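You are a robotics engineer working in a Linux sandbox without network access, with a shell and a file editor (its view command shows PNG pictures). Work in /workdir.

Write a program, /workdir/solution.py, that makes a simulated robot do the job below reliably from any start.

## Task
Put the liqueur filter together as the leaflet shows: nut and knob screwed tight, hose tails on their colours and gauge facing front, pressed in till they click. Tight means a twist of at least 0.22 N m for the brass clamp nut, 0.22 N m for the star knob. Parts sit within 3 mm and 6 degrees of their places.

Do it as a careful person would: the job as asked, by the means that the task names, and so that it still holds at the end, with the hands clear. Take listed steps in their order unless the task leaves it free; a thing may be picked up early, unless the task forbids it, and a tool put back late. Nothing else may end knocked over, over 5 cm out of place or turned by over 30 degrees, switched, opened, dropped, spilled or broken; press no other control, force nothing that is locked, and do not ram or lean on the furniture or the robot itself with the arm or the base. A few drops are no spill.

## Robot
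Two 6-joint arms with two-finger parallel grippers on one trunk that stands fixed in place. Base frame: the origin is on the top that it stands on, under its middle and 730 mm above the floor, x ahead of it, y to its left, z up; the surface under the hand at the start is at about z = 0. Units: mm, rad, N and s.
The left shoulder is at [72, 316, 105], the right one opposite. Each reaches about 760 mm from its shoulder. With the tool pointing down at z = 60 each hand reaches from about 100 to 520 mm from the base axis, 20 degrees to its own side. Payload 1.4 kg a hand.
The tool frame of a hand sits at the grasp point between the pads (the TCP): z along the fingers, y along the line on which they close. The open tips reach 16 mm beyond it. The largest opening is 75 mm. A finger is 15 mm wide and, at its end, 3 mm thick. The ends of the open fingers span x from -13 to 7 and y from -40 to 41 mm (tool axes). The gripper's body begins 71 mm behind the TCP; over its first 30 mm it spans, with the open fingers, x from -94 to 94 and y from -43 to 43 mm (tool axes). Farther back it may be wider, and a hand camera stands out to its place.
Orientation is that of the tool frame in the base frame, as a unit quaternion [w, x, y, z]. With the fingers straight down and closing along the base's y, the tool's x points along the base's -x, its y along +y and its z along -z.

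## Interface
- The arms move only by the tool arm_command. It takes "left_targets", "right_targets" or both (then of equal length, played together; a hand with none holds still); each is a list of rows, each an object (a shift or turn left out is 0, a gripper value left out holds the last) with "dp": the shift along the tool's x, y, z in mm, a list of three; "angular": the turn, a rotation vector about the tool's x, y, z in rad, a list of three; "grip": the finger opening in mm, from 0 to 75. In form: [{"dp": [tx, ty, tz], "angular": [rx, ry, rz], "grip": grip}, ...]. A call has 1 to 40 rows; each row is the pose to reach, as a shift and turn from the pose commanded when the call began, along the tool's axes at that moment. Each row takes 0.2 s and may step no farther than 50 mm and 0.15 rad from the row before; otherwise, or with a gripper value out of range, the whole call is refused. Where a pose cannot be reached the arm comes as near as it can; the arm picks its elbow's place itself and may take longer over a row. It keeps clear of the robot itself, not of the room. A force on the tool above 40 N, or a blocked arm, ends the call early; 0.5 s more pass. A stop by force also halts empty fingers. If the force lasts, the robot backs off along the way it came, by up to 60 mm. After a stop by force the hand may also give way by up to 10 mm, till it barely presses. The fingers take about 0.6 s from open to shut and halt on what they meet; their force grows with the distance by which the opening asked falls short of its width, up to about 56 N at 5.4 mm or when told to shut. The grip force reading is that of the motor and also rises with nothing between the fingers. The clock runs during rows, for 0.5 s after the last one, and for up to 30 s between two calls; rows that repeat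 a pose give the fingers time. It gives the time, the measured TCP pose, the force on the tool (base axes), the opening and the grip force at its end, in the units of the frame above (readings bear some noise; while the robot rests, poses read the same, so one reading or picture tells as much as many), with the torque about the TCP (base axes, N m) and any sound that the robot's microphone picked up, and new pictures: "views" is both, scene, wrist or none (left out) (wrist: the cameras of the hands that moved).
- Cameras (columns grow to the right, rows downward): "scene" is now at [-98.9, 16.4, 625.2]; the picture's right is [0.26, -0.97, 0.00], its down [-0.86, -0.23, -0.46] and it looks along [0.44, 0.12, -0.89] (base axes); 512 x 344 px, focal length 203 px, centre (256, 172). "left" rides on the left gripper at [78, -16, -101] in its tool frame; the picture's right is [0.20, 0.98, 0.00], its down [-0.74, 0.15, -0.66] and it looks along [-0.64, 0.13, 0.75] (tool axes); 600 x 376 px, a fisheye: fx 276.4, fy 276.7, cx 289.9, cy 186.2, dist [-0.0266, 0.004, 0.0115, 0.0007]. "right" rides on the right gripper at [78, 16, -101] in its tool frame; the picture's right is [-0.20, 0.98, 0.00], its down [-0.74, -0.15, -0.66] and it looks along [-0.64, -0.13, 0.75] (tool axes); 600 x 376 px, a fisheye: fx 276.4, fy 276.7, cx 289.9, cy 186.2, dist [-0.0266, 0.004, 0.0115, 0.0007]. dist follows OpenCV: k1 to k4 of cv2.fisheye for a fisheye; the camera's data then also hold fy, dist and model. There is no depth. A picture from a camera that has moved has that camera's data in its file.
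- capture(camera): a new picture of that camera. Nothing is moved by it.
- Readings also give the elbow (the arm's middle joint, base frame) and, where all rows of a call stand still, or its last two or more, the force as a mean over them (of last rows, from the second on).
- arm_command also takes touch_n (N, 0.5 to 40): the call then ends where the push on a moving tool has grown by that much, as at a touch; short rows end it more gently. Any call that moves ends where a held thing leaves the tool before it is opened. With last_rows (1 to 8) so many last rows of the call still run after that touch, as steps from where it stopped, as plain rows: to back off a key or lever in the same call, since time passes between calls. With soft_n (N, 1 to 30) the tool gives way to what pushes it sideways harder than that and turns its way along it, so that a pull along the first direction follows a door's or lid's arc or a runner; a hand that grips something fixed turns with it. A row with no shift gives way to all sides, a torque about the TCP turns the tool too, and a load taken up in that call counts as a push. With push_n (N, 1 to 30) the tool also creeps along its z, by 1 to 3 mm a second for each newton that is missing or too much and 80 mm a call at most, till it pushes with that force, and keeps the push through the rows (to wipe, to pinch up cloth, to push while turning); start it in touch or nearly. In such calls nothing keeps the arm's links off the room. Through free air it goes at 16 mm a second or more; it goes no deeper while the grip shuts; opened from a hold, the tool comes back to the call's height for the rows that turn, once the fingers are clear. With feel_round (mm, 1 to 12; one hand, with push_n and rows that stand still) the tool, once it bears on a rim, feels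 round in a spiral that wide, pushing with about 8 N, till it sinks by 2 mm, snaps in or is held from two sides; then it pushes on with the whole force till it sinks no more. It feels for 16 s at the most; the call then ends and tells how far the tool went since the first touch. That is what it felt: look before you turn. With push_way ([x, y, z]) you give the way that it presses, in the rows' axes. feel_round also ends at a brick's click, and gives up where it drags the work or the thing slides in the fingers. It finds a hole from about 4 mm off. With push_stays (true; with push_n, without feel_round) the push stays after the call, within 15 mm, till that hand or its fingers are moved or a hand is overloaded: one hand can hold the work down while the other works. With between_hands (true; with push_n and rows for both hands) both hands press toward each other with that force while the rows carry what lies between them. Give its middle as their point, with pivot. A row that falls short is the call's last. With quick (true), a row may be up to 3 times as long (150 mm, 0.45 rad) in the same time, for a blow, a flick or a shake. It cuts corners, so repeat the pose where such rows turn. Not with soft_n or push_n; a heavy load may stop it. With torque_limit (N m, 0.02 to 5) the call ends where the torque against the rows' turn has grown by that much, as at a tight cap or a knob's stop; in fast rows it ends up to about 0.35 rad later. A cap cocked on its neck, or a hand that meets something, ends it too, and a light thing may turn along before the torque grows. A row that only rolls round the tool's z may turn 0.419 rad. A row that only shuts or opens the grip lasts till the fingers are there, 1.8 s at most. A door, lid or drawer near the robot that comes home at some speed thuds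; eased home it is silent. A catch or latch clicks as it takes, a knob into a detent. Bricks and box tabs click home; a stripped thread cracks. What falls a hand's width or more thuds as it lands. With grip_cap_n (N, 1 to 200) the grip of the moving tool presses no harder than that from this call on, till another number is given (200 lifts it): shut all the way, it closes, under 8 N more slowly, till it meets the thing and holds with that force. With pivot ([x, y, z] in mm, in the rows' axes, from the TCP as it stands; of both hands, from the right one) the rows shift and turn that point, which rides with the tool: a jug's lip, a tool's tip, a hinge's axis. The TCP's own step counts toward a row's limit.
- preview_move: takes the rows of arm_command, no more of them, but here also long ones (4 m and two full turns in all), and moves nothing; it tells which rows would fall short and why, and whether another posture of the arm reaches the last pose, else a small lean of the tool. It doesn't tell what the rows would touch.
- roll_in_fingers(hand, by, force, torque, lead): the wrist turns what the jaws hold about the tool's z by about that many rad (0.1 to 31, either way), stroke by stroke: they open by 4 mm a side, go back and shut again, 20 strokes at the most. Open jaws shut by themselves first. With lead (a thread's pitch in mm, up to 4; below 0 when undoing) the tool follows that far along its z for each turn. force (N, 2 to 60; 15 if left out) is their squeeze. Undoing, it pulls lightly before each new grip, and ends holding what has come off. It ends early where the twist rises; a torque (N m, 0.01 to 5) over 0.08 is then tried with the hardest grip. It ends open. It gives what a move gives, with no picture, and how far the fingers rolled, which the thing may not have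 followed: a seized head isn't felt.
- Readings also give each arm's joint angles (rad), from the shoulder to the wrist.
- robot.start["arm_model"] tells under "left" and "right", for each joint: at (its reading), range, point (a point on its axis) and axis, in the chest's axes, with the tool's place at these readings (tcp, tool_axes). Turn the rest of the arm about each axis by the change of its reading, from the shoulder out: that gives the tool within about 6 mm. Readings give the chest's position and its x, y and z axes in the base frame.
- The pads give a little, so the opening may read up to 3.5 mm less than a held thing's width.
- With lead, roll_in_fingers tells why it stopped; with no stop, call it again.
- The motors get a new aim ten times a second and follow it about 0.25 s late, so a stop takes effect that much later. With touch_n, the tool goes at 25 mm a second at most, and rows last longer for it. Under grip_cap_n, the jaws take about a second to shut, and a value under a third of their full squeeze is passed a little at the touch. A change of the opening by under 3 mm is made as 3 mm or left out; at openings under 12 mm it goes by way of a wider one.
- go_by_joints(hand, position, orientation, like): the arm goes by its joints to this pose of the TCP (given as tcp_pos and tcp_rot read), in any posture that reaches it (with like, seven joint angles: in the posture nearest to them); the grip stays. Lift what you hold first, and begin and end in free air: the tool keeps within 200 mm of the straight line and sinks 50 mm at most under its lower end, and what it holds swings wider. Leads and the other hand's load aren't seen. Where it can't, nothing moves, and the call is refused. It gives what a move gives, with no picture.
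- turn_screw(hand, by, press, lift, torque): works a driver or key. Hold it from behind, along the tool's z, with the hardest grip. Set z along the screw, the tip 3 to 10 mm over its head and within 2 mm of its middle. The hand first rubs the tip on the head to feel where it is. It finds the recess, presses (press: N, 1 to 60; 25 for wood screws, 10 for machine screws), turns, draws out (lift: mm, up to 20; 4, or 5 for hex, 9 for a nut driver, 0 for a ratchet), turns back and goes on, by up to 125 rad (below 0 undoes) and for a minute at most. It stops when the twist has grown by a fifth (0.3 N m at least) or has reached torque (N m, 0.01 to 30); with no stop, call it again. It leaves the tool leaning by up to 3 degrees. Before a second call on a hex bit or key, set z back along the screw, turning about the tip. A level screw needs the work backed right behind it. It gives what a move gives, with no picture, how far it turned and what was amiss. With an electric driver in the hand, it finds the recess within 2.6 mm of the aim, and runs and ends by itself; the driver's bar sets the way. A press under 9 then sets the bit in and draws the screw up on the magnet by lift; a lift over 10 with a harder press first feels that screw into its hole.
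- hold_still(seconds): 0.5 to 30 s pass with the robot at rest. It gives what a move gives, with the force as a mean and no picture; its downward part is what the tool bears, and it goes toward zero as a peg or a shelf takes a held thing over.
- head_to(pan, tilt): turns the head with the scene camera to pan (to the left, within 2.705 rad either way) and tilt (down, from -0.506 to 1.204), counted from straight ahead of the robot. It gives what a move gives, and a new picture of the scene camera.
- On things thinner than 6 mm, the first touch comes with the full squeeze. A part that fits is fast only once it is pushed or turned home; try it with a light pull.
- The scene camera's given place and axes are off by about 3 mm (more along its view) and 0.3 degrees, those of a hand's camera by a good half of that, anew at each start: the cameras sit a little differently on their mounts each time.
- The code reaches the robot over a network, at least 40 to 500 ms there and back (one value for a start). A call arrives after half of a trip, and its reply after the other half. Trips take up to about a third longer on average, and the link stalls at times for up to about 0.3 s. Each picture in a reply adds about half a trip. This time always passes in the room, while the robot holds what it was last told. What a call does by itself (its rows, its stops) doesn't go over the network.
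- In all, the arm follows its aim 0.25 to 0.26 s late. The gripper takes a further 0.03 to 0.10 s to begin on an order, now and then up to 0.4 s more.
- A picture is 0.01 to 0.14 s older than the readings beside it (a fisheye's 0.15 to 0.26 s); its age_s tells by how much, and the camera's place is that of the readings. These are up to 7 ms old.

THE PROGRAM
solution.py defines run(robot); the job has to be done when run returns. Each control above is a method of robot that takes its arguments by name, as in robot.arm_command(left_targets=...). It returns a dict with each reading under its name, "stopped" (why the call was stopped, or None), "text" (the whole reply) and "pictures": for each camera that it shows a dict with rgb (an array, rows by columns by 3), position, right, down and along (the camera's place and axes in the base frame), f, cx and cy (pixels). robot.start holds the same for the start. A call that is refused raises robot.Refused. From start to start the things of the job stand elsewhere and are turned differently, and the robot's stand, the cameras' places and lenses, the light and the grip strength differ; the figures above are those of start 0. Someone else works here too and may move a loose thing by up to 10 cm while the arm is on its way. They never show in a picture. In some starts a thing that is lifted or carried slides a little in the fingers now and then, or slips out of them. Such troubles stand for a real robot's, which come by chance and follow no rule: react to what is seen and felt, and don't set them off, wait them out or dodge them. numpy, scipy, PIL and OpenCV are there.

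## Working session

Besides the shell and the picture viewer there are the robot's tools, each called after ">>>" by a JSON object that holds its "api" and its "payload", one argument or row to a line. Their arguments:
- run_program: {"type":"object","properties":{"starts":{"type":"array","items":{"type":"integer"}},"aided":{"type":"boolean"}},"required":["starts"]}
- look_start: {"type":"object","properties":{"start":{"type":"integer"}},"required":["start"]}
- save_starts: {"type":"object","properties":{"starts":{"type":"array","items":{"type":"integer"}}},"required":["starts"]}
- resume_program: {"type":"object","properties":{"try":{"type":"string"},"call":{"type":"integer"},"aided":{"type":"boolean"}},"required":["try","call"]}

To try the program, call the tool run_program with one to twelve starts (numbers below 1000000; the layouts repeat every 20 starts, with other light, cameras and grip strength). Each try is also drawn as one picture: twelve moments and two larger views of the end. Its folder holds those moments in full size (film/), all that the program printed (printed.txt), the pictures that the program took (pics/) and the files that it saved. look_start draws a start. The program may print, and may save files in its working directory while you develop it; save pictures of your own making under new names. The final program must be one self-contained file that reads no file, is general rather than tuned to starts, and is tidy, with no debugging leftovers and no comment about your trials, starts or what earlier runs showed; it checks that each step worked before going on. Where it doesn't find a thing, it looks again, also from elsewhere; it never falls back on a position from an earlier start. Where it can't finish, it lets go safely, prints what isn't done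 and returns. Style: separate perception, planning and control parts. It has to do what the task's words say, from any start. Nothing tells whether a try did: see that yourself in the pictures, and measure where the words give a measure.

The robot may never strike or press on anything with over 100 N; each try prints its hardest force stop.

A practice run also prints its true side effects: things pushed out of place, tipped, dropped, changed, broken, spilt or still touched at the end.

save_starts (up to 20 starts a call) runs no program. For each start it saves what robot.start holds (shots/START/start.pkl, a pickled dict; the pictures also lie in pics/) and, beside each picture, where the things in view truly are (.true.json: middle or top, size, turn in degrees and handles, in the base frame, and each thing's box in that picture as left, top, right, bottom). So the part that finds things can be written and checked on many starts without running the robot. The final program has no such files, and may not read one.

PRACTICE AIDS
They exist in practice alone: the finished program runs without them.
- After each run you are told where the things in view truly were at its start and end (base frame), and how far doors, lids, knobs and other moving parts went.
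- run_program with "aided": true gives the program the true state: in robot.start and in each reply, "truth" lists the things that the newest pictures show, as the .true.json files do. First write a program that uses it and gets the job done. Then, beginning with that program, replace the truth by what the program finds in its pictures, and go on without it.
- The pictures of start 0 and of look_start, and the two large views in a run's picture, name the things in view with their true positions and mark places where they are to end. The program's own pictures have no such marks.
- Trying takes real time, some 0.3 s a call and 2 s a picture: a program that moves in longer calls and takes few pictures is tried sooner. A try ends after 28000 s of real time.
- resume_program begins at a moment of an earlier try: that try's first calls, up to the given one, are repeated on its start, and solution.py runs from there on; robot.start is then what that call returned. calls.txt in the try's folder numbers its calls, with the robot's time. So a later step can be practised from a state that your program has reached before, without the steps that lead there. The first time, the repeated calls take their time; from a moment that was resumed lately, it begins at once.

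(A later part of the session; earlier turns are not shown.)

```bash
cd /workdir; cat src/g_job.py
```

```text
from f_scout import *
# ======================================================================================
# The job
# ======================================================================================


class Job(Scout):
    """The leaflet's steps, each with its checks and its retries."""

    TRIES, TWIST = 9, 0.45
    ASIDES = (0, 1.8, -1.8, 0, 3.2, -3.2)

    def __init__(self, robot):
        super().__init__(robot)
        self.shunned, self.last_seen = [], {}

    # ---------------------------------------------------------------- getting ready

    def bring_base(self):
        """Slides the base by its sleeve to where the hands can work on it from above."""
        world = self.world
        for _ in range(5):
            shift, gain = base_shift(world, self.arms)
            note("spot", world.base.p, world.base.yaw, shift, gain)
            if gain < 1.2:
                break
            arm, R = haul_grip(world, self.arms, world.base.p + shift)
            self.park(arm.other)
            ready = arm.joints(sleeve_hold(world.base.p, R).shifted(-R[:, 2] * 80), 0)
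            self.see_base(self.look(arm, self.travel(arm, ready, 50)))
            arm.settle(sleeve_hold(world.base.p, R), 1.5)
            arm.squeeze(200)
            arm.haul(sleeve_hold(world.base.p + shift + unit(shift) * 8, R))
            world.move_base(Pose(arm.pose((-4, 0, -6)), world.base.R))
            arm.release(60)
            arm.line(arm.pose.shifted(-R[:, 2] * 60 + UP * 60), 25)
            self.park(arm)
            world.move_base(self.locate_base() or world.base)
        self.earlier = self.overview()

    # ---------------------------------------------------------------- taking and putting down

    def grip(self, move):
        """Shuts the fingers on a part, guided by the hand's camera."""
        arm, part, grasp = move.arm, move.part, move.grasp

        def target(back=0.0):
            return part.pose @ grasp.tool @ Pose(-UP * back)

        self.park(arm.other)
        self.shunned.append((arm, target()))
        self.see_part(self.look(arm, self.travel(arm, arm.joints(target(APPROACH), 0), grasp.opening)), part, 10)
        self.see_part(self.look(arm, arm.settle(target(26), 3, views="wrist")), part, 6)
        skim = 2.0 * (Space(self.world, arm).over_floor(target(), grasp.opening) < 2)
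        arm.line(target().shifted(-UP * skim), 5, dither=True)
        held, arrived = centred(arm.pose, part.pose, grasp), norm(arm.pose.p - target().p) < 7
        note("at", arm.pose.minus(target()) * DEG)
        if arrived:
            arm.squeeze(part.kind.squeeze)
        note("width", arm.width, arm.reading("grip_force"))
        if not arrived or not -7 < arm.width - grasp.width < 4:
            arm.release(grasp.opening)
            self.withdraw(arm)
            raise self.world.lose(part, "the fingers missed")
        self.world.parts.remove(part)
        part.pose, arm.load, arm.held_width = held, part, arm.width
        self.shunned.pop()

    def take(self, move):
        arm = move.arm
        self.grip(move)
        reply = arm.line(arm.pose.shifted(UP * 25), 10, rest=1, views="wrist")
        if reply["short"] or not self.see_load(arm, self.look(arm, reply)):
            raise Trouble(f"the {move.part.kind.name} did not come up with the hand")

    def let_go(self, arm, pose, mounted):
        """Opens the hand and takes it away; the load is noted at a pose. Gives the view of it."""
        part = arm.load
        arm.release(opened(arm.held_width + 2))
        part.pose, part.mounted = pose, mounted
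        self.world.parts.append(part)
        return self.look(arm, self.withdraw(arm), part)

    def hover(self, arm, pose, height):
        """Brings the load to a little more than a height over a pose."""
        tool = pose.shifted(UP * height) @ arm.load.pose.inv
        q = arm.joints(tool, -0.02)
        self.park(arm.other)
        return self.travel(arm, None if q is None else raised(arm, q, tool.p[2] + 12))

    def way_to(self, arm, goal):
        """How the load, as it is held, can be brought to a goal; or None."""
        spaces = (Space(self.world, arm, other_parked=True, slack=slack) for slack in (0, 1))
        return next(filter(None, (placing(space, arm.load.pose, arm.held_width, goal) for space in spaces)), None)

    def put_down(self, arm, *goals):
        """Sets the load on the table or stands it in a port: at the first of some goals that it can get to."""
        part = arm.load
        goal, way = next(((goal, way) for goal in goals for way in [self.way_to(arm, goal)] if way), (None, None))
        if not way:
            raise Trouble(f"the {part.kind.name} cannot be put down as it is held")
        if goal.on_base:
            self.enter_port(arm, way.seat, goal.entry)
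        else:
            self.see_load(arm, self.look(arm, self.hover(arm, way.seat, goal.entry)))
            arm.settle(way.seat.shifted(UP * (way.release + 12)) @ part.pose.inv, 2)
            arm.carry(way.seat.shifted(UP * (way.release - 2)), 3, dither=True)
        self.see_part(self.let_go(arm, arm.pose @ part.pose, False), part, 8)
        part.pose = squared(part.kind, part.pose)

    def refuges(self, arm):
        """The goals at which a hand can get rid of its load, the best first."""
        world, part = self.world, arm.load
        goals = [stand_goal(world, part)] * (part.kind in FITTINGS)
        for lies, drop in ((part.kind.lies, 9), ([(arm.pose @ part.pose).R, hand_turn(0, 10) @ part.pose.R], 24)):
            goals.append(Goal(table_seats(world, [arm], part, lies), 40, drop, on_base=False))
        return goals

    def next_move(self, kind, goal):
        """Finds a part of a kind and plans its next move toward a goal."""
        world = self.world
        if kind in self.last_seen or not world.loose(kind):
            self.search(kind, self.last_seen.pop(kind, None))
        if not world.loose(kind):
            raise Trouble(f"the {kind.name} is nowhere to be seen")
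        planners = (Planner(world, self.arms, self.shunned, slack) for slack in (0, 0.6))
        move = next(filter(None, (planner.next_move(world.loose(kind), goal) for planner in planners)), None)
        if not move:
            raise world.lose(world.loose(kind)[0], "no hand can take")
        note("plan", kind.name, move.part.middle, move.arm.hand, move.cost, move.grasp.family, move.grasp.opening, "direct" if move.goal is goal else "stand" if move.goal.on_base else "table")
        return move

    def fetch(self, kind, goal):
        """Gets a part into a hand so that it can go to its goal. Gives the arm and the way."""
        for _ in range(6):
            for arm in self.arms:
                if arm.load:
                    way = arm.load.kind is kind and self.way_to(arm, goal)
                    if way:
                        return arm, way
                    self.put_down(arm, *self.refuges(arm))
            move = self.next_move(kind, goal)
            self.take(move)
            if move.goal is not goal:
                self.put_down(move.arm, move.goal, *self.refuges(move.arm))
        raise Trouble(f"no grasp of the {kind.name} would do")

    def line_up(self, arm, seat, height, reply=None, aside=0.0, tolerance=1.0):
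        """Steers the load by sight to a height over a seat on the base; gives the seat as last seen.

        The camera is least sure of how far away the seat is, so a new try aims a little nearer or farther.
        """
        def aimed(reply):
            seen = self.aim(arm, reply, seat)
            return seen.shifted(unit(flat(seen.p - arm.pose(arm.mount.p))) * aside)

        load, seen = arm.load, aimed(reply)
        for _ in range(4):
            reply = arm.settle(seen.shifted(UP * height) @ load.pose.inv, tries=1, views="wrist")
            if reply["short"]:
                raise Trouble(f"the hand with the {load.kind.name} was stopped")
            seen = aimed(reply)
            off = (arm.pose @ load.pose).minus(seen.shifted(UP * height))
            note("off", off * DEG)
            if norm(off[:2]) < tolerance and abs(off[2]) < 2.5 and norm(off[3:]) < 0.04:
                break
        return seen

    # ---------------------------------------------------------------- the steps

    def stack(self, kind, height, drop=0):
        """Lets a part down over the rod. Discs and pads are let go as soon as they are on the sleeve."""
        world, goal = self.world, rod_goal(max(height, SLEEVE_TOP - 7) if kind in STACK else height, drop)
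        if kind in self.last_seen and self.find_on_rod(kind, height):
            return
        hanging = [part for part in world.loose(kind) if world.on_rod(part.pose)]
        arm = self.unhook(hanging[0], goal) if hanging else self.thread_on(*self.fetch(kind, goal), goal.entry)
        part = arm.load
        if not self.is_seated(self.let_go(arm, world.base @ Pose(UP * height), True), part):
            raise world.lose(part, "the rod does not show")

    def thread_on(self, arm, way, entry):
        """Takes the load down along the rod. The seal and the bowl are wide enough to be lined up on the way."""
        kind = arm.load.kind
        reply, heights = self.hover(arm, self.world.base @ way.seat, entry), {SEAL: (42,), BOWL: (74, 42)}.get(kind, ())
        if heights:
            seat = self.aim(arm, reply, way.seat)
            arm.settle(seat.shifted(UP * entry) @ arm.load.pose.inv, 3)
            for height in heights:
                reply = arm.carry(seat.shifted(UP * height), 8, dither=True, views="wrist")
                seat = self.line_up(arm, way.seat, height, reply, tolerance=1.2 if height == heights[-1] else 2.5)
        else:
            seat = self.line_up(arm, way.seat, entry, reply, tolerance=1.0 if kind is NUT else 1.6)
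            below = seat.shifted(UP * (entry - 22))
            if not self.has_sunk(arm, arm.carry(below, 5, dither=True, views="wrist"), below):
                raise Trouble(f"the {kind.name} caught on the rod's end")
        if kind in LEDGES:
            self.pass_ledge(arm, seat)
        if kind not in STACK:
            arm.line(seat.shifted(UP * way.release) @ arm.load.pose.inv, 5, dither=True)
        return arm

    def has_sunk(self, arm, reply, place):
        """Whether the camera shows that the load's bore has got down to a place on all sides."""
        part = arm.load
        if reply["short"] or not self.see_load(arm, self.look(arm, reply)):
            raise Trouble(f"the {part.kind.name} has slid in the hand")
        pose = arm.pose @ part.pose
        note("down", place.p[2], pose.p[2] - place.p[2], pose.tilt, arm.reading("ft_force"))
        return pose.p[2] + 9 * norm(pose.axis[:2]) - place.p[2] < 4.5

    def pass_ledge(self, arm, seat):
        """Stirs the load down past the height at which its bore may catch.

        A part that has caught is lifted and levelled. The next try aims toward the side that was
        held up or, if it has stayed level, a little nearer to the camera or farther from it.
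        """
        part, shift = arm.load, np.zeros(3)
        high, low = (Pose(flat(seat.p) + UP * (LEDGES[part.kind] + z), seat.R) for z in (4, -7))
        for aside in (3, -3, 0):
            arm.carry(high.shifted(shift), 5, dither=True)
            reply = arm.stir(low.shifted(shift) @ part.pose.inv, 6 if part.kind is BOWL else 4, 10, views="wrist")
            if self.has_sunk(arm, reply, low):
                return
            lean = flat((arm.pose @ part.pose).axis)
            shift = -1.5 * unit(lean) if norm(lean) > 0.08 else aside * cross(UP, arm.pose.R[:, 1])
        raise Trouble(f"the {part.kind.name} caught on the rod")

    def unhook(self, part, goal):
        """Grips a part that hangs on the rod and takes it further down. Gives the arm."""
        move = Planner(self.world, self.arms, self.shunned, 0.6).direct(part, goal)
        if not move:
            raise Trouble(f"no hand can free the {part.kind.name} on the rod")
        level = swing(part.pose.axis, UP) @ part.pose.R
        self.grip(move)
        self.pass_ledge(move.arm, Pose(self.world.base.p, level))
        return move.arm

    def find_on_rod(self, kind, height):
        """Tells whether a missing part has come to rest at its place; takes note if it hangs higher on the rod."""
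        world = self.world
        part = Part(kind, world.base @ Pose(UP * height), True)
        if norm(flat(self.last_seen[kind] - part.pose.p)) > 70:
            return False
        views = self.look_at(world.base.p, (-12, 12))
        if not views or not all([self.is_seated(view, part) for view in views]):
            part = find_hanging(views, kind, world.base) if kind in STACK else None
            if not part:
                return False
        world.parts.append(part)
        del self.last_seen[kind]
        return part.mounted

    def start_knob(self):
        """Sets the knob on the rod's end and turns it until its thread holds."""
        goal = rod_goal(KNOB_SEAT, THREAD_TRAVEL, 70)
        arm, way = self.fetch(KNOB, goal)
        reply = self.hover(arm, self.world.base @ way.seat, goal.entry)
        for aside in self.ASIDES:
            seat, reply = self.line_up(arm, way.seat, goal.entry, reply, aside, 0.8), None
            arm.carry(seat.shifted(UP * 4), 1.5, dither=True)
            start, middle = arm.pose, arm.pose(arm.load.pose.p)
            note("knob at", middle - seat.p)
            path = [arm.joints(start.turned(spin(UP, -angle), middle), -0.04) for angle in range(5, 71, 5)]
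            arm.follow([arm.q] + [q for q in path if q is not None], 30, push=-UP * 6)
            if not arm.gives_to_pull(6):
                self.let_go(arm, self.world.base @ Pose(UP * (KNOB_SEAT + THREAD_TRAVEL)), True)
                return
            arm.line(arm.pose.shifted(UP * 6), 5)
        raise Trouble("the knob's thread did not take")

    def tighten(self, kind, seat, height, depth):
        """Screws a part down stroke by stroke, held at a height and so deep between the pads, till it is tight."""
        world, part = self.world, self.world.mounted(kind)[0]
        strokes = plan_strokes(world, self.arms, world.base(UP * height), depth)
        arm = strokes.arm
        note("strokes", arm.hand, strokes.pitch, strokes.sweep)
        self.park(arm.other)
        ready = raised(arm, arm.joints(strokes.tool(0), 0), height + 35)
        strokes.point = self.see_base(self.look(arm, self.travel(arm, ready, 58)))(UP * height)
        arm.settle(strokes.tool(0), 1.0)
        tight = False
        for _ in range(int(3600 / (2 * strokes.sweep))):
            arm.follow(strokes.arc(strokes.sweep), 40)
            arm.squeeze(15)
            if not 30 < arm.width < 44:
                break
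            stopped = arm.follow(strokes.arc(-strokes.sweep, strokes.sweep / 90), 30, torque_limit=0.2)["stopped"]
            note("stroke", round(strokes.angle), arm.width, stopped, arm.reading("ft_force"), arm.reading("wrist_torque")[2])
            arm.stay(grip=52)
            tight = bool(stopped) and self.pull_tight(strokes)
            if tight:
                break
        arm.release(58)
        arm.follow(strokes.arc(0), 40)
        self.withdraw(arm)
        if not tight:
            raise Trouble(f"the {kind.name} did not get tight")
        part.pose = world.base @ Pose(UP * seat)

    def pull_tight(self, strokes):
        """Turns on in small steps with the hardest grip; tells whether the wanted twist was reached."""
        arm, half = strokes.arm, min(strokes.sweep, 30)
        arm.follow(strokes.arc(half + 6), 40)
        idle = arm.follow(strokes.arc(half), 10, rest=2)[arm.hand + "_wrist_torque"][2]
        arm.squeeze(200)
        for angle in np.arange(half - 2, -half, -2.0):
            arm.follow([arm.joints(strokes.tool(angle), -0.1)], rest=2)
            twist = arm.reading("wrist_torque")[2] - max(idle, 0)
            note("twist", round(strokes.angle, 1), idle, twist, arm.width)
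            if twist > self.TWIST:
                break
        arm.relax()
        arm.stay(grip=52)
        return twist > self.TWIST

    def enter_port(self, arm, seat, entry):
        """Brings the held fitting's spigot into its port. Gives the seat as it was seen."""
        def height():
            return (arm.pose @ arm.load.pose).p[2] - seen.p[2]

        arm.squeeze(200)
        reply = self.hover(arm, self.world.base @ seat, entry)
        for aside in self.ASIDES:
            seen, reply = self.line_up(arm, seat, 17, reply, aside, 0.8), None
            arm.carry(seen.shifted(UP * 3), 1.2, dither=True)
            note("entered", height())
            if height() > 6:
                arm.carry(seen.shifted(UP * 6), 2, push=-UP * 9, rest=2)
                arm.relax()
                note("pushed", height())
            if height() < 8:
                return seen
            arm.carry(seen.shifted(UP * 19), 4)
        raise Trouble(f"the {arm.load.kind.name} did not enter its port")

    def plug(self, kind):
        """Presses a fitting into its port till it clicks."""
        goal = port_goal(kind)
        arm, way = self.fetch(kind, goal)
        part, clicks = arm.load, self.link.clicks
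        seat = self.enter_port(arm, way.seat, goal.entry)
        for force in (6, 12, 17, 22, 27, 31, 35):
            if self.link.clicks == clicks:
                arm.line(seat @ part.pose.inv, 3, push=-UP * force, rest=2)
                note("press", force, (arm.pose @ part.pose).minus(seat) * DEG, arm.reading("ft_force"))
        arm.relax()
        if self.link.clicks == clicks:
            arm.line(arm.pose.shifted(UP * 25), 5)
            raise Trouble(f"the {kind.name} did not click")
        self.is_seated(self.let_go(arm, self.world.base @ way.seat, True), part)

    def steps(self):
        """What is to be done, in the leaflet's order."""
        def step(name, action, *arguments):
            return name, lambda: action(*arguments)

        steps = [step("find the parts", self.survey), step("draw the base near", self.bring_base),
                 step("lay in the seal", self.stack, SEAL, DECK, 32)]
        for i, (kind, height) in enumerate(zip(STACK, STACK_HEIGHTS)):
            steps.append(step(f"stack {kind.name} {i // 2 + 1}", self.stack, kind, height))
        steps += [step("put on the clamp nut", self.stack, NUT, NUT_SEAT + THREAD_TRAVEL + 2, 6),
                  step("tighten the clamp nut", self.tighten, NUT, NUT_SEAT, NUT_SEAT + 11, 8),
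                  step("put on the bowl", self.stack, BOWL, BOWL_SEAT, 4),
                  step("start the star knob", self.start_knob),
                  step("tighten the star knob", self.tighten, KNOB, KNOB_SEAT, KNOB_SEAT + 20, -3)]
        return steps + [step(f"press in the {kind.name}", self.plug, kind) for kind in FITTINGS]

    # ---------------------------------------------------------------- when things go wrong

    def free_hand(self, arm):
        """Gets a hand clear. A load is lifted off the rod, and laid down if the camera cannot tell how it is held."""
        if arm.push.any():
            arm.relax()
        if arm.load and not arm.holds():
            self.last_seen[arm.load.kind] = arm.pose.p
            arm.release(opened(arm.held_width))
        if arm.load and self.world.on_rod(arm.pose @ arm.load.pose):
            arm.line(arm.pose.shifted(UP * (ROD_TOP + 9 - (arm.pose @ arm.load.pose).p[2])), 10)
        self.park(arm)
        if arm.load and not self.see_load(arm, self.look(arm)):
            self.put_down(arm, *self.refuges(arm)[-2:])
            self.park(arm)

    def recover(self, trouble):
        """Takes note of what was lost, gets the hands clear and checks where the base stands."""
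        if isinstance(trouble, Lost):
            self.last_seen[trouble.kind] = trouble.place
        for arm in self.arms:
            self.free_hand(arm)
        base = self.world.base and self.locate_base()
        if base and (norm(base.p - self.world.base.p) > 10 or abs(wrap(base.yaw - self.world.base.yaw)) > 5):
            self.world.move_base(base)

    def attempt(self, name, action):
        """Tries a step until it works; tells whether it did."""
        trouble = None
        for _ in range(self.TRIES):
            try:
                if trouble:
                    self.recover(trouble)
                action()
                return True
            except Exception as new:
                trouble = new
                print(f"{name}: {trouble}")
                note("TROUBLE", name, trouble if isinstance(trouble, Trouble) else "CRASH " + TB())
        return False

    def finish(self):
        """Sets down whatever is still held and takes the hands clear."""
        for arm in self.arms:
            if arm.load:
                self.attempt("set down a part", lambda: arm.load and self.put_down(arm, *self.refuges(arm)))
            self.attempt("take the hand clear", lambda: self.park(arm))

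    def work(self):
        """Goes through the steps. Each needs those before it, except that no fitting needs another."""
        steps = self.steps()
        ordered, free = steps[:-len(FITTINGS)], steps[-len(FITTINGS):]
        self.raise_arms()
        done = list(takewhile(lambda step: self.attempt(*step), ordered))
        if done == ordered:
            done += [step for step in free if self.attempt(*step)]
        self.finish()
        undone = [step[0] for step in steps if step not in done]
        print("Not done: " + ", ".join(undone) if undone else "The filter is put together.")


def run(robot):
    Job(robot).work()
```

```bash
cd /workdir; cat src/a_geometry.py src/b_models.py
```

```text
from copy import copy
from dataclasses import dataclass, replace
from functools import cached_property, lru_cache, partial
from itertools import islice, product, takewhile

import cv2
import numpy as np
from scipy.optimize import least_squares
from scipy.sparse.csgraph import dijkstra
from scipy.spatial import ConvexHull, cKDTree
from scipy.spatial.transform import Rotation

# ======================================================================================
# Geometry
# ======================================================================================

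EX, EY, UP = np.eye(3)
DOWN = np.diag([-1.0, 1, -1])
HANDS = ("left", "right")


def vec(*values):
    return np.array(values, float)


def unit(v):
    return v / (np.linalg.norm(v, axis=-1, keepdims=True) + 1e-12)


def norm(v):
    return float(np.linalg.norm(v))


def cross(a, b):
    return vec(a[1] * b[2] - a[2] * b[1], a[2] * b[0] - a[0] * b[2], a[0] * b[1] - a[1] * b[0])


def flat(v):
    return vec(v[0], v[1], 0)


def turn(rotvec):
    return cv2.Rodrigues(np.asarray(rotvec, float))[0]


def spin(axis, degrees):
    return turn(np.asarray(axis, float) * np.radians(degrees))


def rotvec(R):
    return Rotation.from_matrix(R).as_rotvec()


def swing(a, b):
    """The smallest rotation that takes direction a to direction b."""
    axis = cross(a, b)
    return turn(unit(axis) * np.arctan2(norm(axis), np.dot(a, b)))


def between(a, b):
    return float(np.degrees(np.arctan2(norm(cross(a, b)), np.dot(a, b))))


def heading(v):
    return float(np.degrees(np.arctan2(v[1], v[0])))


def wrap(degrees):
    return (degrees + 180) % 360 - 180


def circle(radius, z=0.0, count=24):
    a = (np.arange(count) + 0.5) * 2 * np.pi / count
    return np.c_[radius * np.cos(a), radius * np.sin(a), np.full(count, float(z))]


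def corners(xs, ys, zs):
    return np.array([(x, y, z) for x in xs for y in ys for z in zs], float)


class Pose:
    """A rigid transform: a position in mm and a rotation matrix."""

    def __init__(self, p=(0, 0, 0), R=None):
        self.p = np.array(p, float)
        self.R = np.eye(3) if R is None else np.array(R, float)

    def __call__(self, points):
        return np.asarray(points, float) @ self.R.T + self.p

    def __matmul__(self, other):
        return Pose(self(other.p), self.R @ other.R)

    @property
    def inv(self):
        return Pose(-self.p @ self.R, self.R.T)

    @property
    def axis(self):
        return self.R[:, 2]

    @property
    def yaw(self):
        return heading(self.R[:, 0])

    @property
    def tilt(self):
        return between(self.axis, UP)

    def shifted(self, shift):
        return Pose(self.p + shift, self.R)

    def turned(self, R, about=None):
        about = self.p if about is None else about
        return Pose(about + R @ (self.p - about), R @ self.R)

    def stepped(self, step):
        return Pose(self.p + step[:3], turn(step[3:]) @ self.R)

    def minus(self, other):
        """The step (shift, rotation vector) that leads from the other pose to this one."""
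        return np.r_[self.p - other.p, rotvec(self.R @ other.R.T)]

    def toward(self, other, share):
        return self.stepped(other.minus(self) * share)


class Solid:
    """The convex hull of some points, with an optional convex bore taken out of it."""

    def __init__(self, points, bore=None, colour=None):
        self.points, self.colour = np.asarray(points, float), colour
        self.faces = self._faces(self.points)
        self.low, self.high = self.points.min(0), self.points.max(0)
        self.bore = None if bore is None else self._faces(bore)

    @staticmethod
    def _faces(points):
        return np.unique(ConvexHull(points).equations.round(5), axis=0)

    @staticmethod
    def _clip(faces, eye, rays, grow):
        gap = faces[:, :3] @ eye + faces[:, 3] - grow
        rate = rays @ faces[:, :3].T
        t = -gap / np.where(np.abs(rate) < 1e-9, 1e-9, rate)
        return np.where(rate <= -1e-9, t, 0).max(1), np.where(rate > -1e-9, t, 1e6).min(1)

    def entry(self, eye, rays, grow=0.0):
        """How far unit rays from the eye travel before they meet the solid."""
        near, far = self._clip(self.faces, eye, rays, grow)
        if self.bore is not None:
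            hole_near, hole_far = self._clip(self.bore, eye, rays, -grow)
            near = np.where((hole_near <= near) & (near <= hole_far), hole_far, near)
        return np.where(near < far, near, np.inf)

    @staticmethod
    def excess(faces, points):
        return (points @ faces[:, :3].T + faces[:, 3]).max(1)

    def distance(self, points):
        """A lower bound of each point's distance from the hull; negative inside."""
        return self.excess(self.faces, points)


def blunt(outward, slopes):
    """The normals of the two faces that meet at each point of a level edge, from their elevations."""
    return np.stack([outward * np.cos(a) + UP * np.sin(a) for a in np.radians(slopes)], 1)


class Shape:
    """A thing's solids and the edges that a camera can see on it."""

    def __init__(self, step=2.5):
        self.step = step
        self.solids, self.cones = [], []
        self.points, self.tangents, self.sides = np.zeros((0, 3)), np.zeros((0, 3)), np.zeros((0, 2, 3))

    def add(self, points, tangents, sides=0.0):
        """Adds edge points. A blunt edge, given with its two faces' normals, shows only on the outline."""
        self.points = np.vstack([self.points, points])
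        self.tangents = np.vstack([self.tangents, np.broadcast_to(tangents, points.shape)])
        self.sides = np.vstack([self.sides, np.broadcast_to(sides, (len(points), 2, 3))])
        return self

    def ring(self, radius, z, at=Pose(), step=None, slopes=None):
        points = circle(radius, z, max(12, int(2 * np.pi * radius / (step or self.step))))
        sides = 0.0 if slopes is None else blunt(unit(points * [1, 1, 0]), slopes) @ at.R.T
        return self.add(at(points), unit(np.cross(UP, points)) @ at.R.T, sides)

    def line(self, a, b, step=None):
        a, b = vec(*a), vec(*b)
        count = max(2, int(norm(b - a) / (step or self.step)))
        return self.add(a + np.outer((np.arange(count) + 0.5) / count, b - a), unit(b - a))

    def tube(self, radius, low, high, bore=0.0, top_radius=None, at=Pose(), rings=True, colour=None):
        top_radius = radius if top_radius is None else top_radius
        hull = np.vstack([circle(radius, low, 28), circle(top_radius, high, 28)])
        hole = at(np.vstack([circle(bore, low - 1, 20), circle(bore, high + 1, 20)])) if bore else None
        self.solids.append(Solid(at(hull), hole, colour))
        self.cones.append((at, radius, low, top_radius, high))
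        if rings:
            self.ring(radius, low, at).ring(top_radius, high, at)
            if bore:
                self.ring(bore, low, at).ring(bore, high, at)
        return self

    def drum(self, radius, low, high, chamfer, at=Pose(), colour=None):
        """A cylinder with chamfered rims."""
        rims = [(radius - chamfer, low, (-90, -45)), (radius, low + chamfer, (-45, 0)),
                (radius, high - chamfer, (0, 45)), (radius - chamfer, high, (45, 90))]
        self.solids.append(Solid(at(np.vstack([circle(r, z, 24) for r, z, _ in rims])), None, colour))
        self.cones.append((at, radius, low + chamfer, radius, high - chamfer))
        for r, z, slopes in rims:
            self.ring(r, z, at, slopes=slopes)
        return self

    def prism(self, outline, low, high, step=None, colour=None):
        lower = np.c_[outline, np.full(len(outline), low)]
        upper = np.c_[outline, np.full(len(outline), high)]
        self.solids.append(Solid(np.vstack([lower, upper]), None, colour))
        for i in range(len(outline)):
            self.line(lower[i - 1], lower[i], step).line(upper[i - 1], upper[i], step)
            self.line(lower[i], upper[i], step)
        return self

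    def block(self, half_x, half_y, low, high, step=None):
        return self.prism(vec(half_x, half_y) * [[1, 1], [-1, 1], [-1, -1], [1, -1]], low, high, step)

    def edges(self, eye):
        """Edge points and their tangents, with the outlines of round parts as seen from the eye."""
        shown = np.einsum("ijk,ik->ij", self.sides, eye - self.points).prod(1) <= 0
        points, tangents = [self.points[shown]], [self.tangents[shown]]
        for at, r0, z0, r1, z1 in self.cones:
            e = at.inv(eye)
            reach = (r0 + (r1 - r0) * (e[2] - z0) / (z1 - z0)) / max(norm(e[:2]), 1e-6)
            if abs(reach) < 0.95 and z1 - z0 > 3:
                count = max(2, int((z1 - z0) / min(self.step, 2.0)))
                for side in (1, -1):
                    out = turn(UP * (np.arctan2(e[1], e[0]) + side * np.arccos(reach)))[:, 0]
                    a, b = at(out * r0 + UP * z0), at(out * r1 + UP * z1)
                    points.append(a + np.outer((np.arange(count) + 0.5) / count, b - a))
                    tangents.append(np.tile(unit(b - a), (count, 1)))
        return np.vstack(points), np.vstack(tangents)

    @cached_property
    def hull(self):
        return np.vstack([s.points for s in self.solids])

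    @cached_property
    def ball(self):
        middle = (self.hull.min(0) + self.hull.max(0)) / 2
        return middle, np.linalg.norm(self.hull - middle, axis=1).max()

    @cached_property
    def skin(self):
        """Points about 4 mm apart all over the outside."""
        points = [self.points]
        for solid in self.solids:
            for a, b, c in solid.points[ConvexHull(solid.points).simplices]:
                count = int(max(norm(b - a), norm(c - a), norm(c - b)) / 3) + 1
                u, v = np.array([(i, j) for i in range(count + 1) for j in range(count + 1 - i)]).T / count
                face = a + np.outer(u, b - a) + np.outer(v, c - a)
                points.append(face if solid.bore is None else face[solid.excess(solid.bore, face) > 0])
        points = np.vstack(points)
        return points[np.unique(np.floor(points / 4), axis=0, return_index=True)[1]]

    def gap(self, points, most=30.0):
        """About how far the nearest of some points is, up to a limit."""
        for solid in self.solids:
            near = points[((points > solid.low - most) & (points < solid.high + most)).all(1)]
            if len(near):
                most = min(most, solid.distance(near).min())
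        return most

    def entry(self, eye, rays, grow=0.0):
        return np.min([s.entry(eye, rays, grow) for s in self.solids], axis=0)

    def distance(self, points):
        return np.min([s.distance(points) for s in self.solids], axis=0)


def angle_about(axis, a, b):
    a, b = a - axis * (a @ axis), b - axis * (b @ axis)
    return np.arctan2(axis @ cross(a, b), a @ b)


class Chain:
    """One arm's kinematics: a turning base, three parallel joints and a two-joint wrist."""

    def __init__(self, model, chest):
        used = [i for i, axis in enumerate(model["axis"]) if any(axis)]
        self.home = np.array(model["at"])[used]
        self.low, self.high = np.array(model["range"])[used].T
        self.points = np.array(model["point"])[used] + chest
        self.axes = unit(np.array(model["axis"])[used])
        self.tool = Pose(np.array(model["tcp"]) + chest,
                         Rotation.from_matrix(np.array(model["tool_axes"]).T).as_matrix())
        p, a = self.points, self.axes
        self.wrist = p[5] + a[5] * ((p[4] - p[5]) @ a[5])
        self.foot = flat(p[0])

    def frames(self, q):
        """The tool's pose, and a point on and the direction of every joint's axis."""
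        link, points, axes = Pose(), [], []
        for point, axis, angle in zip(self.points, self.axes, q - self.home):
            points.append(link(point))
            axes.append(link.R @ axis)
            link = link @ Pose().turned(turn(axis * angle), point)
        return link @ self.tool, np.array(points), np.array(axes)

    def pose(self, q):
        return self.frames(q)[0]

    def jacobian(self, q, point=None):
        tool, points, axes = self.frames(q)
        return np.vstack([np.cross(axes, (tool.p if point is None else point) - points).T, axes.T])

    def solve(self, pose):
        """The joint angles for a pose, whatever their limits; None if it is too far away."""
        p, a = self.points, self.axes
        motion = pose @ self.tool.inv
        swivel = angle_about(a[0], cross(a[1], UP), motion(self.wrist) - p[0])
        motion = motion.turned(turn(-a[0] * swivel), p[0])
        last = motion.R @ a[5]
        fifth = unit(cross(a[3], last)) * np.sign(cross(a[3], a[5]) @ a[4])
        bend = angle_about(a[3], a[4], fifth)
        bent = turn(a[3] * bend)
        span = motion(self.wrist) - bent @ (self.wrist - p[3]) - p[1]
        upper, fore = p[2] - p[1], p[3] - p[2]
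        cosine = (span @ span - upper @ upper - fore @ fore) / (2 * norm(upper) * norm(fore))
        if abs(cosine) > 0.999:
            return None
        elbow = np.arccos(cosine) - angle_about(a[2], upper, fore)
        shoulder = angle_about(a[1], upper + turn(a[2] * elbow) @ fore, span)
        lean = angle_about(fifth, bent @ a[5], last)
        roll = angle_about(last, fifth, motion.R @ a[4])
        q = self.home + [swivel, shoulder, elbow, bend - shoulder - elbow, lean, roll]
        middle = (self.low + self.high) / 2
        return middle + (q - middle + np.pi) % (2 * np.pi) - np.pi

    def room(self, q):
        """The least angle that is left to any joint's end."""
        return float(np.min(np.minimum(q - self.low, self.high - q)))
from a_geometry import *
# ======================================================================================
# Models of the hand and the parts
# ======================================================================================


PAD_POINT = vec(1.5, 0, 11)


@lru_cache(maxsize=None)
def hand_shape(hand, width):
    """The gripper at an opening in whole mm, with the outline that its own camera sees."""
    shape = Shape(2.0)
    tip = [(7, 0, 16), (7, 2.7, 16), (-4, 0, 15), (-4, 2.7, 15)]
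    kink = [(7, 0, -12), (7, 7.5, -12), (-28, 0, -12), (-28, 5, -12)]
    root = [(7, 23, -50), (7, 23, -68), (7, 3, -68), (-84, 3, -62), (-84, 23, -68), (-84, 3, -68)]
    outline = [(7.3, 18.5, -38.5), (7.2, 7.6, -12.1), (7.1, 2.7, 15.9), (6.6, 0.2, 15.4),
               (-4.3, 0, 14.8), (-23.1, 0.5, -6), (-42.2, 1.9, -27.5)]
    for side in (1, -1):
        for points in (tip + kink, kink + root):
            shape.solids.append(Solid((np.array(points) + EY * width / 2) * [1, side, 1]))
        line = (np.array(outline) + EY * width / 2) * [1, side, 1]
        for a, b in zip(line, line[1:]):
            shape.line(a, b)
    shape.solids.append(Solid(corners((8, -92), (-48, 48), (-63, -200))))
    return shape


@lru_cache(maxsize=None)
def hand_body(hand, width):
    """All of a hand that can meet something: fingers, body, camera and wrist."""
    side = 16 if hand == "right" else -16
    camera = np.vstack([corners((64, 94), (side - 20, side + 20), (-90, -132)), corners((8,), (-25, 25), (-105, -150))])
    body = Shape()
    body.solids = hand_shape(hand, width).solids[:4] + [
        Solid(corners((8, -94), (-45, 45), (-68, -135))), Solid(camera),
        Solid(corners((-5, -120), (-38, 38), (-135, -275)))]
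    body.bulk = np.vstack([solid.points for solid in body.solids[4:]])
    tips = [solid.points for solid in body.solids[:4:2]]
    body.soles = np.vstack([body.hull] + [np.linspace(tip[:4], tip[4:], 9).reshape(-1, 3) for tip in tips])
    return body


DECK, BOSS_TOP, SLEEVE_TOP, THREAD_TOP, ROD_TOP = 40.0, 52.1, 97.4, 110.5, 161.0
PORTS = {"blue tail": vec(-80, -24, DECK), "yellow tail": vec(80, -24, DECK), "gauge": vec(-80, 28, DECK)}


def base_shape():
    shape = Shape().block(114.6, 64.9, 2.8, 13, 6).block(104.9, 49.8, 13, DECK, 4)
    for port in PORTS.values():
        shape.ring(15.15, 0.6, Pose(port)).ring(7.0, 0.6, Pose(port))
    shape.tube(32.4, DECK, BOSS_TOP - 2.2).ring(30.2, BOSS_TOP)
    shape.tube(32.4, BOSS_TOP - 2.2, BOSS_TOP, top_radius=30.2, rings=False)
    return shape.tube(7.9, BOSS_TOP, SLEEVE_TOP).tube(6.1, SLEEVE_TOP, THREAD_TOP).tube(3.9, THREAD_TOP, ROD_TOP)


def knob_shape():
    angles = np.arange(72) * np.pi / 36
    rays = np.c_[np.cos(angles), np.sin(angles), 0 * angles]
    star = rays * (18.8 + 1.2 * np.cos(6 * angles))[:, None]
    along = unit(np.roll(star, -1, 0) - np.roll(star, 1, 0))
    shape = Shape(1.8)
    for inset, z, slopes in ((0, 13.3, (-90, 0)), (0, 24.4, (0, 50)), (2, 26, (50, 90))):
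        shape.add(star - inset * rays + UP * z, along, blunt(np.cross(along, UP), slopes))
    shape.solids.append(Solid(np.vstack([0.96 * star[::6] + UP * z for z in (13.3, 25)]), None, "dark"))
    return shape.tube(10.7, 0, 13.3, colour="dark")


def tail_shape(colour):
    shape = Shape(1.5).tube(5, -12, 0).drum(12, 0, 16, 0.8, colour=colour)
    for low in (16, 22.7, 29.4):
        shape.tube(6.2, low, low + 6.6, top_radius=4.5, rings=False)
    return shape.ring(4.5, 36.6)


def gauge_shape():
    dial = Pose((0, 0, 36.8), spin(EX, 90))
    shape = Shape(1.8).tube(5, -12, 0).prism(circle(9.3, 0, 6)[:, :2], 0, 15.5, colour="gold")
    shape.drum(22.5, -9, 9, 0.7, dial, "dark").ring(19.8, 9.2, dial)
    shape.solids.append(Solid(dial(np.vstack([circle(20.1, 8), circle(20.1, 9.1)])), None, "light"))
    return shape


def bowl_shape():
    shape = Shape(4.0).tube(41, 0, 4.2).tube(37, 4.2, 85, rings=False).ring(37, 85, step=3)
    shape.tube(14, 88, 105, 6, rings=False).ring(14, 88, step=2)
    return shape.ring(14, 105, step=1.2).ring(6, 105, step=1.5)


def lying(height, rolls=(0,), count=16):
    return [Pose(UP * height, spin(UP, yaw) @ spin(EY, 90) @ spin(UP, roll))
            for yaw in np.arange(count) * 360 / count for roll in rolls]


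def upright(height=0.0, yaws=(0,)):
    return [Pose(UP * height, spin(UP, yaw)) for yaw in yaws]


@dataclass(eq=False)
class Kind:
    """A sort of part: its shape, the coloured spot by which it is found, and how it may rest."""

    name: str
    shape: Shape
    colours: tuple
    radii: tuple
    middle: float
    rests: list
    count: int = 1
    round: bool = True
    support: float = 0.6
    squeeze: float = 30.0
    lies: tuple = (np.eye(3),)
    tilts: tuple = ()

    @cached_property
    def falls(self):
        """The poses on the bare table in which it may come to rest after a fall."""
        turns = [spin(UP, yaw) @ spin(EY, tilt) for tilt in self.tilts for yaw in range(0, 360 if tilt < 180 else 60, 15)]
        return [Pose(-UP * (self.shape.hull @ R[2]).min(), R) for R in turns + [rest.R for rest in self.rests]]


@dataclass(eq=False)
class Part:
    """A part and where it is: in the base frame, or in the tool frame while a hand holds it."""

    kind: Kind
    pose: Pose
    mounted: bool = False

    @property
    def middle(self):
        return self.pose(self.kind.shape.ball[0])


BOARD_TOP, RAIL_TOP, RACK_TOP = 8.0, 16.0, 21.0
SIDEWAYS = spin(EY, 90)
TAIL_RESTS = upright(RACK_TOP) + lying(16)
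GAUGE_RESTS = upright(RACK_TOP, range(0, 360, 30)) + lying(14, (90, 270)) + lying(20, (45, 135, 225, 315))
GAUGE_RESTS += lying(23, (0, 180))
BOWL_RESTS = upright(6) + [Pose(UP * 6, spin(UP, yaw) @ spin(EY, 10)) for yaw in range(0, 360, 60)]

BASE = base_shape()
DISC_BOARD, BOWL_BOARD = Shape().block(109, 135, 0, BOARD_TOP, 8), Shape().block(135, 130, 0, BOARD_TOP, 8)
BOARD_FIXTURES = [(Shape().block(15, 90, BOARD_TOP, RACK_TOP - 0.5), Pose((-85, 0, 0)))]
PLATE = Shape().block(36, 100, 0, 10)
PLATES = [(PLATE, Pose((60, y, 0))) for y in (300, -300)]
NECK = Shape(1.0).tube(14, DECK + 93, DECK + 110, 6).tube(3.9, DECK + 110, ROD_TOP)
SEAL = Kind("seal", Shape().tube(41.5, 0, 5, 33.8, colour="red"), ("red",), (32, 43), 3, upright(RAIL_TOP),
            squeeze=10, tilts=(20, 40, 60))
DISC = Kind("drain disc", Shape().tube(28.8, 0, 9.8, 8.8, colour="teal"), ("teal",), (9, 29), 5, upright(5), 4,
            tilts=(22, 45, 68, 90))
PAD = Kind("filter pad", Shape().tube(29, 0, 4, 9, colour="light"), ("white",), (10, 28), 2, upright(RAIL_TOP), 3,
           squeeze=6, tilts=(22, 45, 68))
NUT = Kind("clamp nut", Shape(2.0).tube(18.45, 0, 14, 6.6, colour="gold"), ("gold",), (0, 18), 7, upright(6),
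           tilts=(45, 90))
KNOB = Kind("star knob", knob_shape(), ("dark",), (0, 19), 18, upright(6, (0, 15, 30, 45)), round=False,
            tilts=(60, 90, 135, 180))
BOWL = Kind("bowl", bowl_shape(), (), (), 105, BOWL_RESTS, support=0.38, tilts=(93,))
BLUE = Kind("blue tail", tail_shape("blue"), ("blue",), (0, 12), 8, TAIL_RESTS, support=0.52, lies=(SIDEWAYS,))
YELLOW = Kind("yellow tail", tail_shape("yellow"), ("yellow",), (0, 12), 8, TAIL_RESTS, support=0.52, lies=(SIDEWAYS,))
GAUGE = Kind("gauge", gauge_shape(), ("dark", "white"), (0, 17), 36.8, GAUGE_RESTS, round=False,
             lies=(spin(EX, 90), spin(EX, -90), spin(EY, 69), spin(EY, -69)))
FITTINGS = (GAUGE, BLUE, YELLOW)
KINDS = (SEAL, DISC, PAD, NUT, KNOB, BOWL, BLUE, YELLOW, GAUGE)
```

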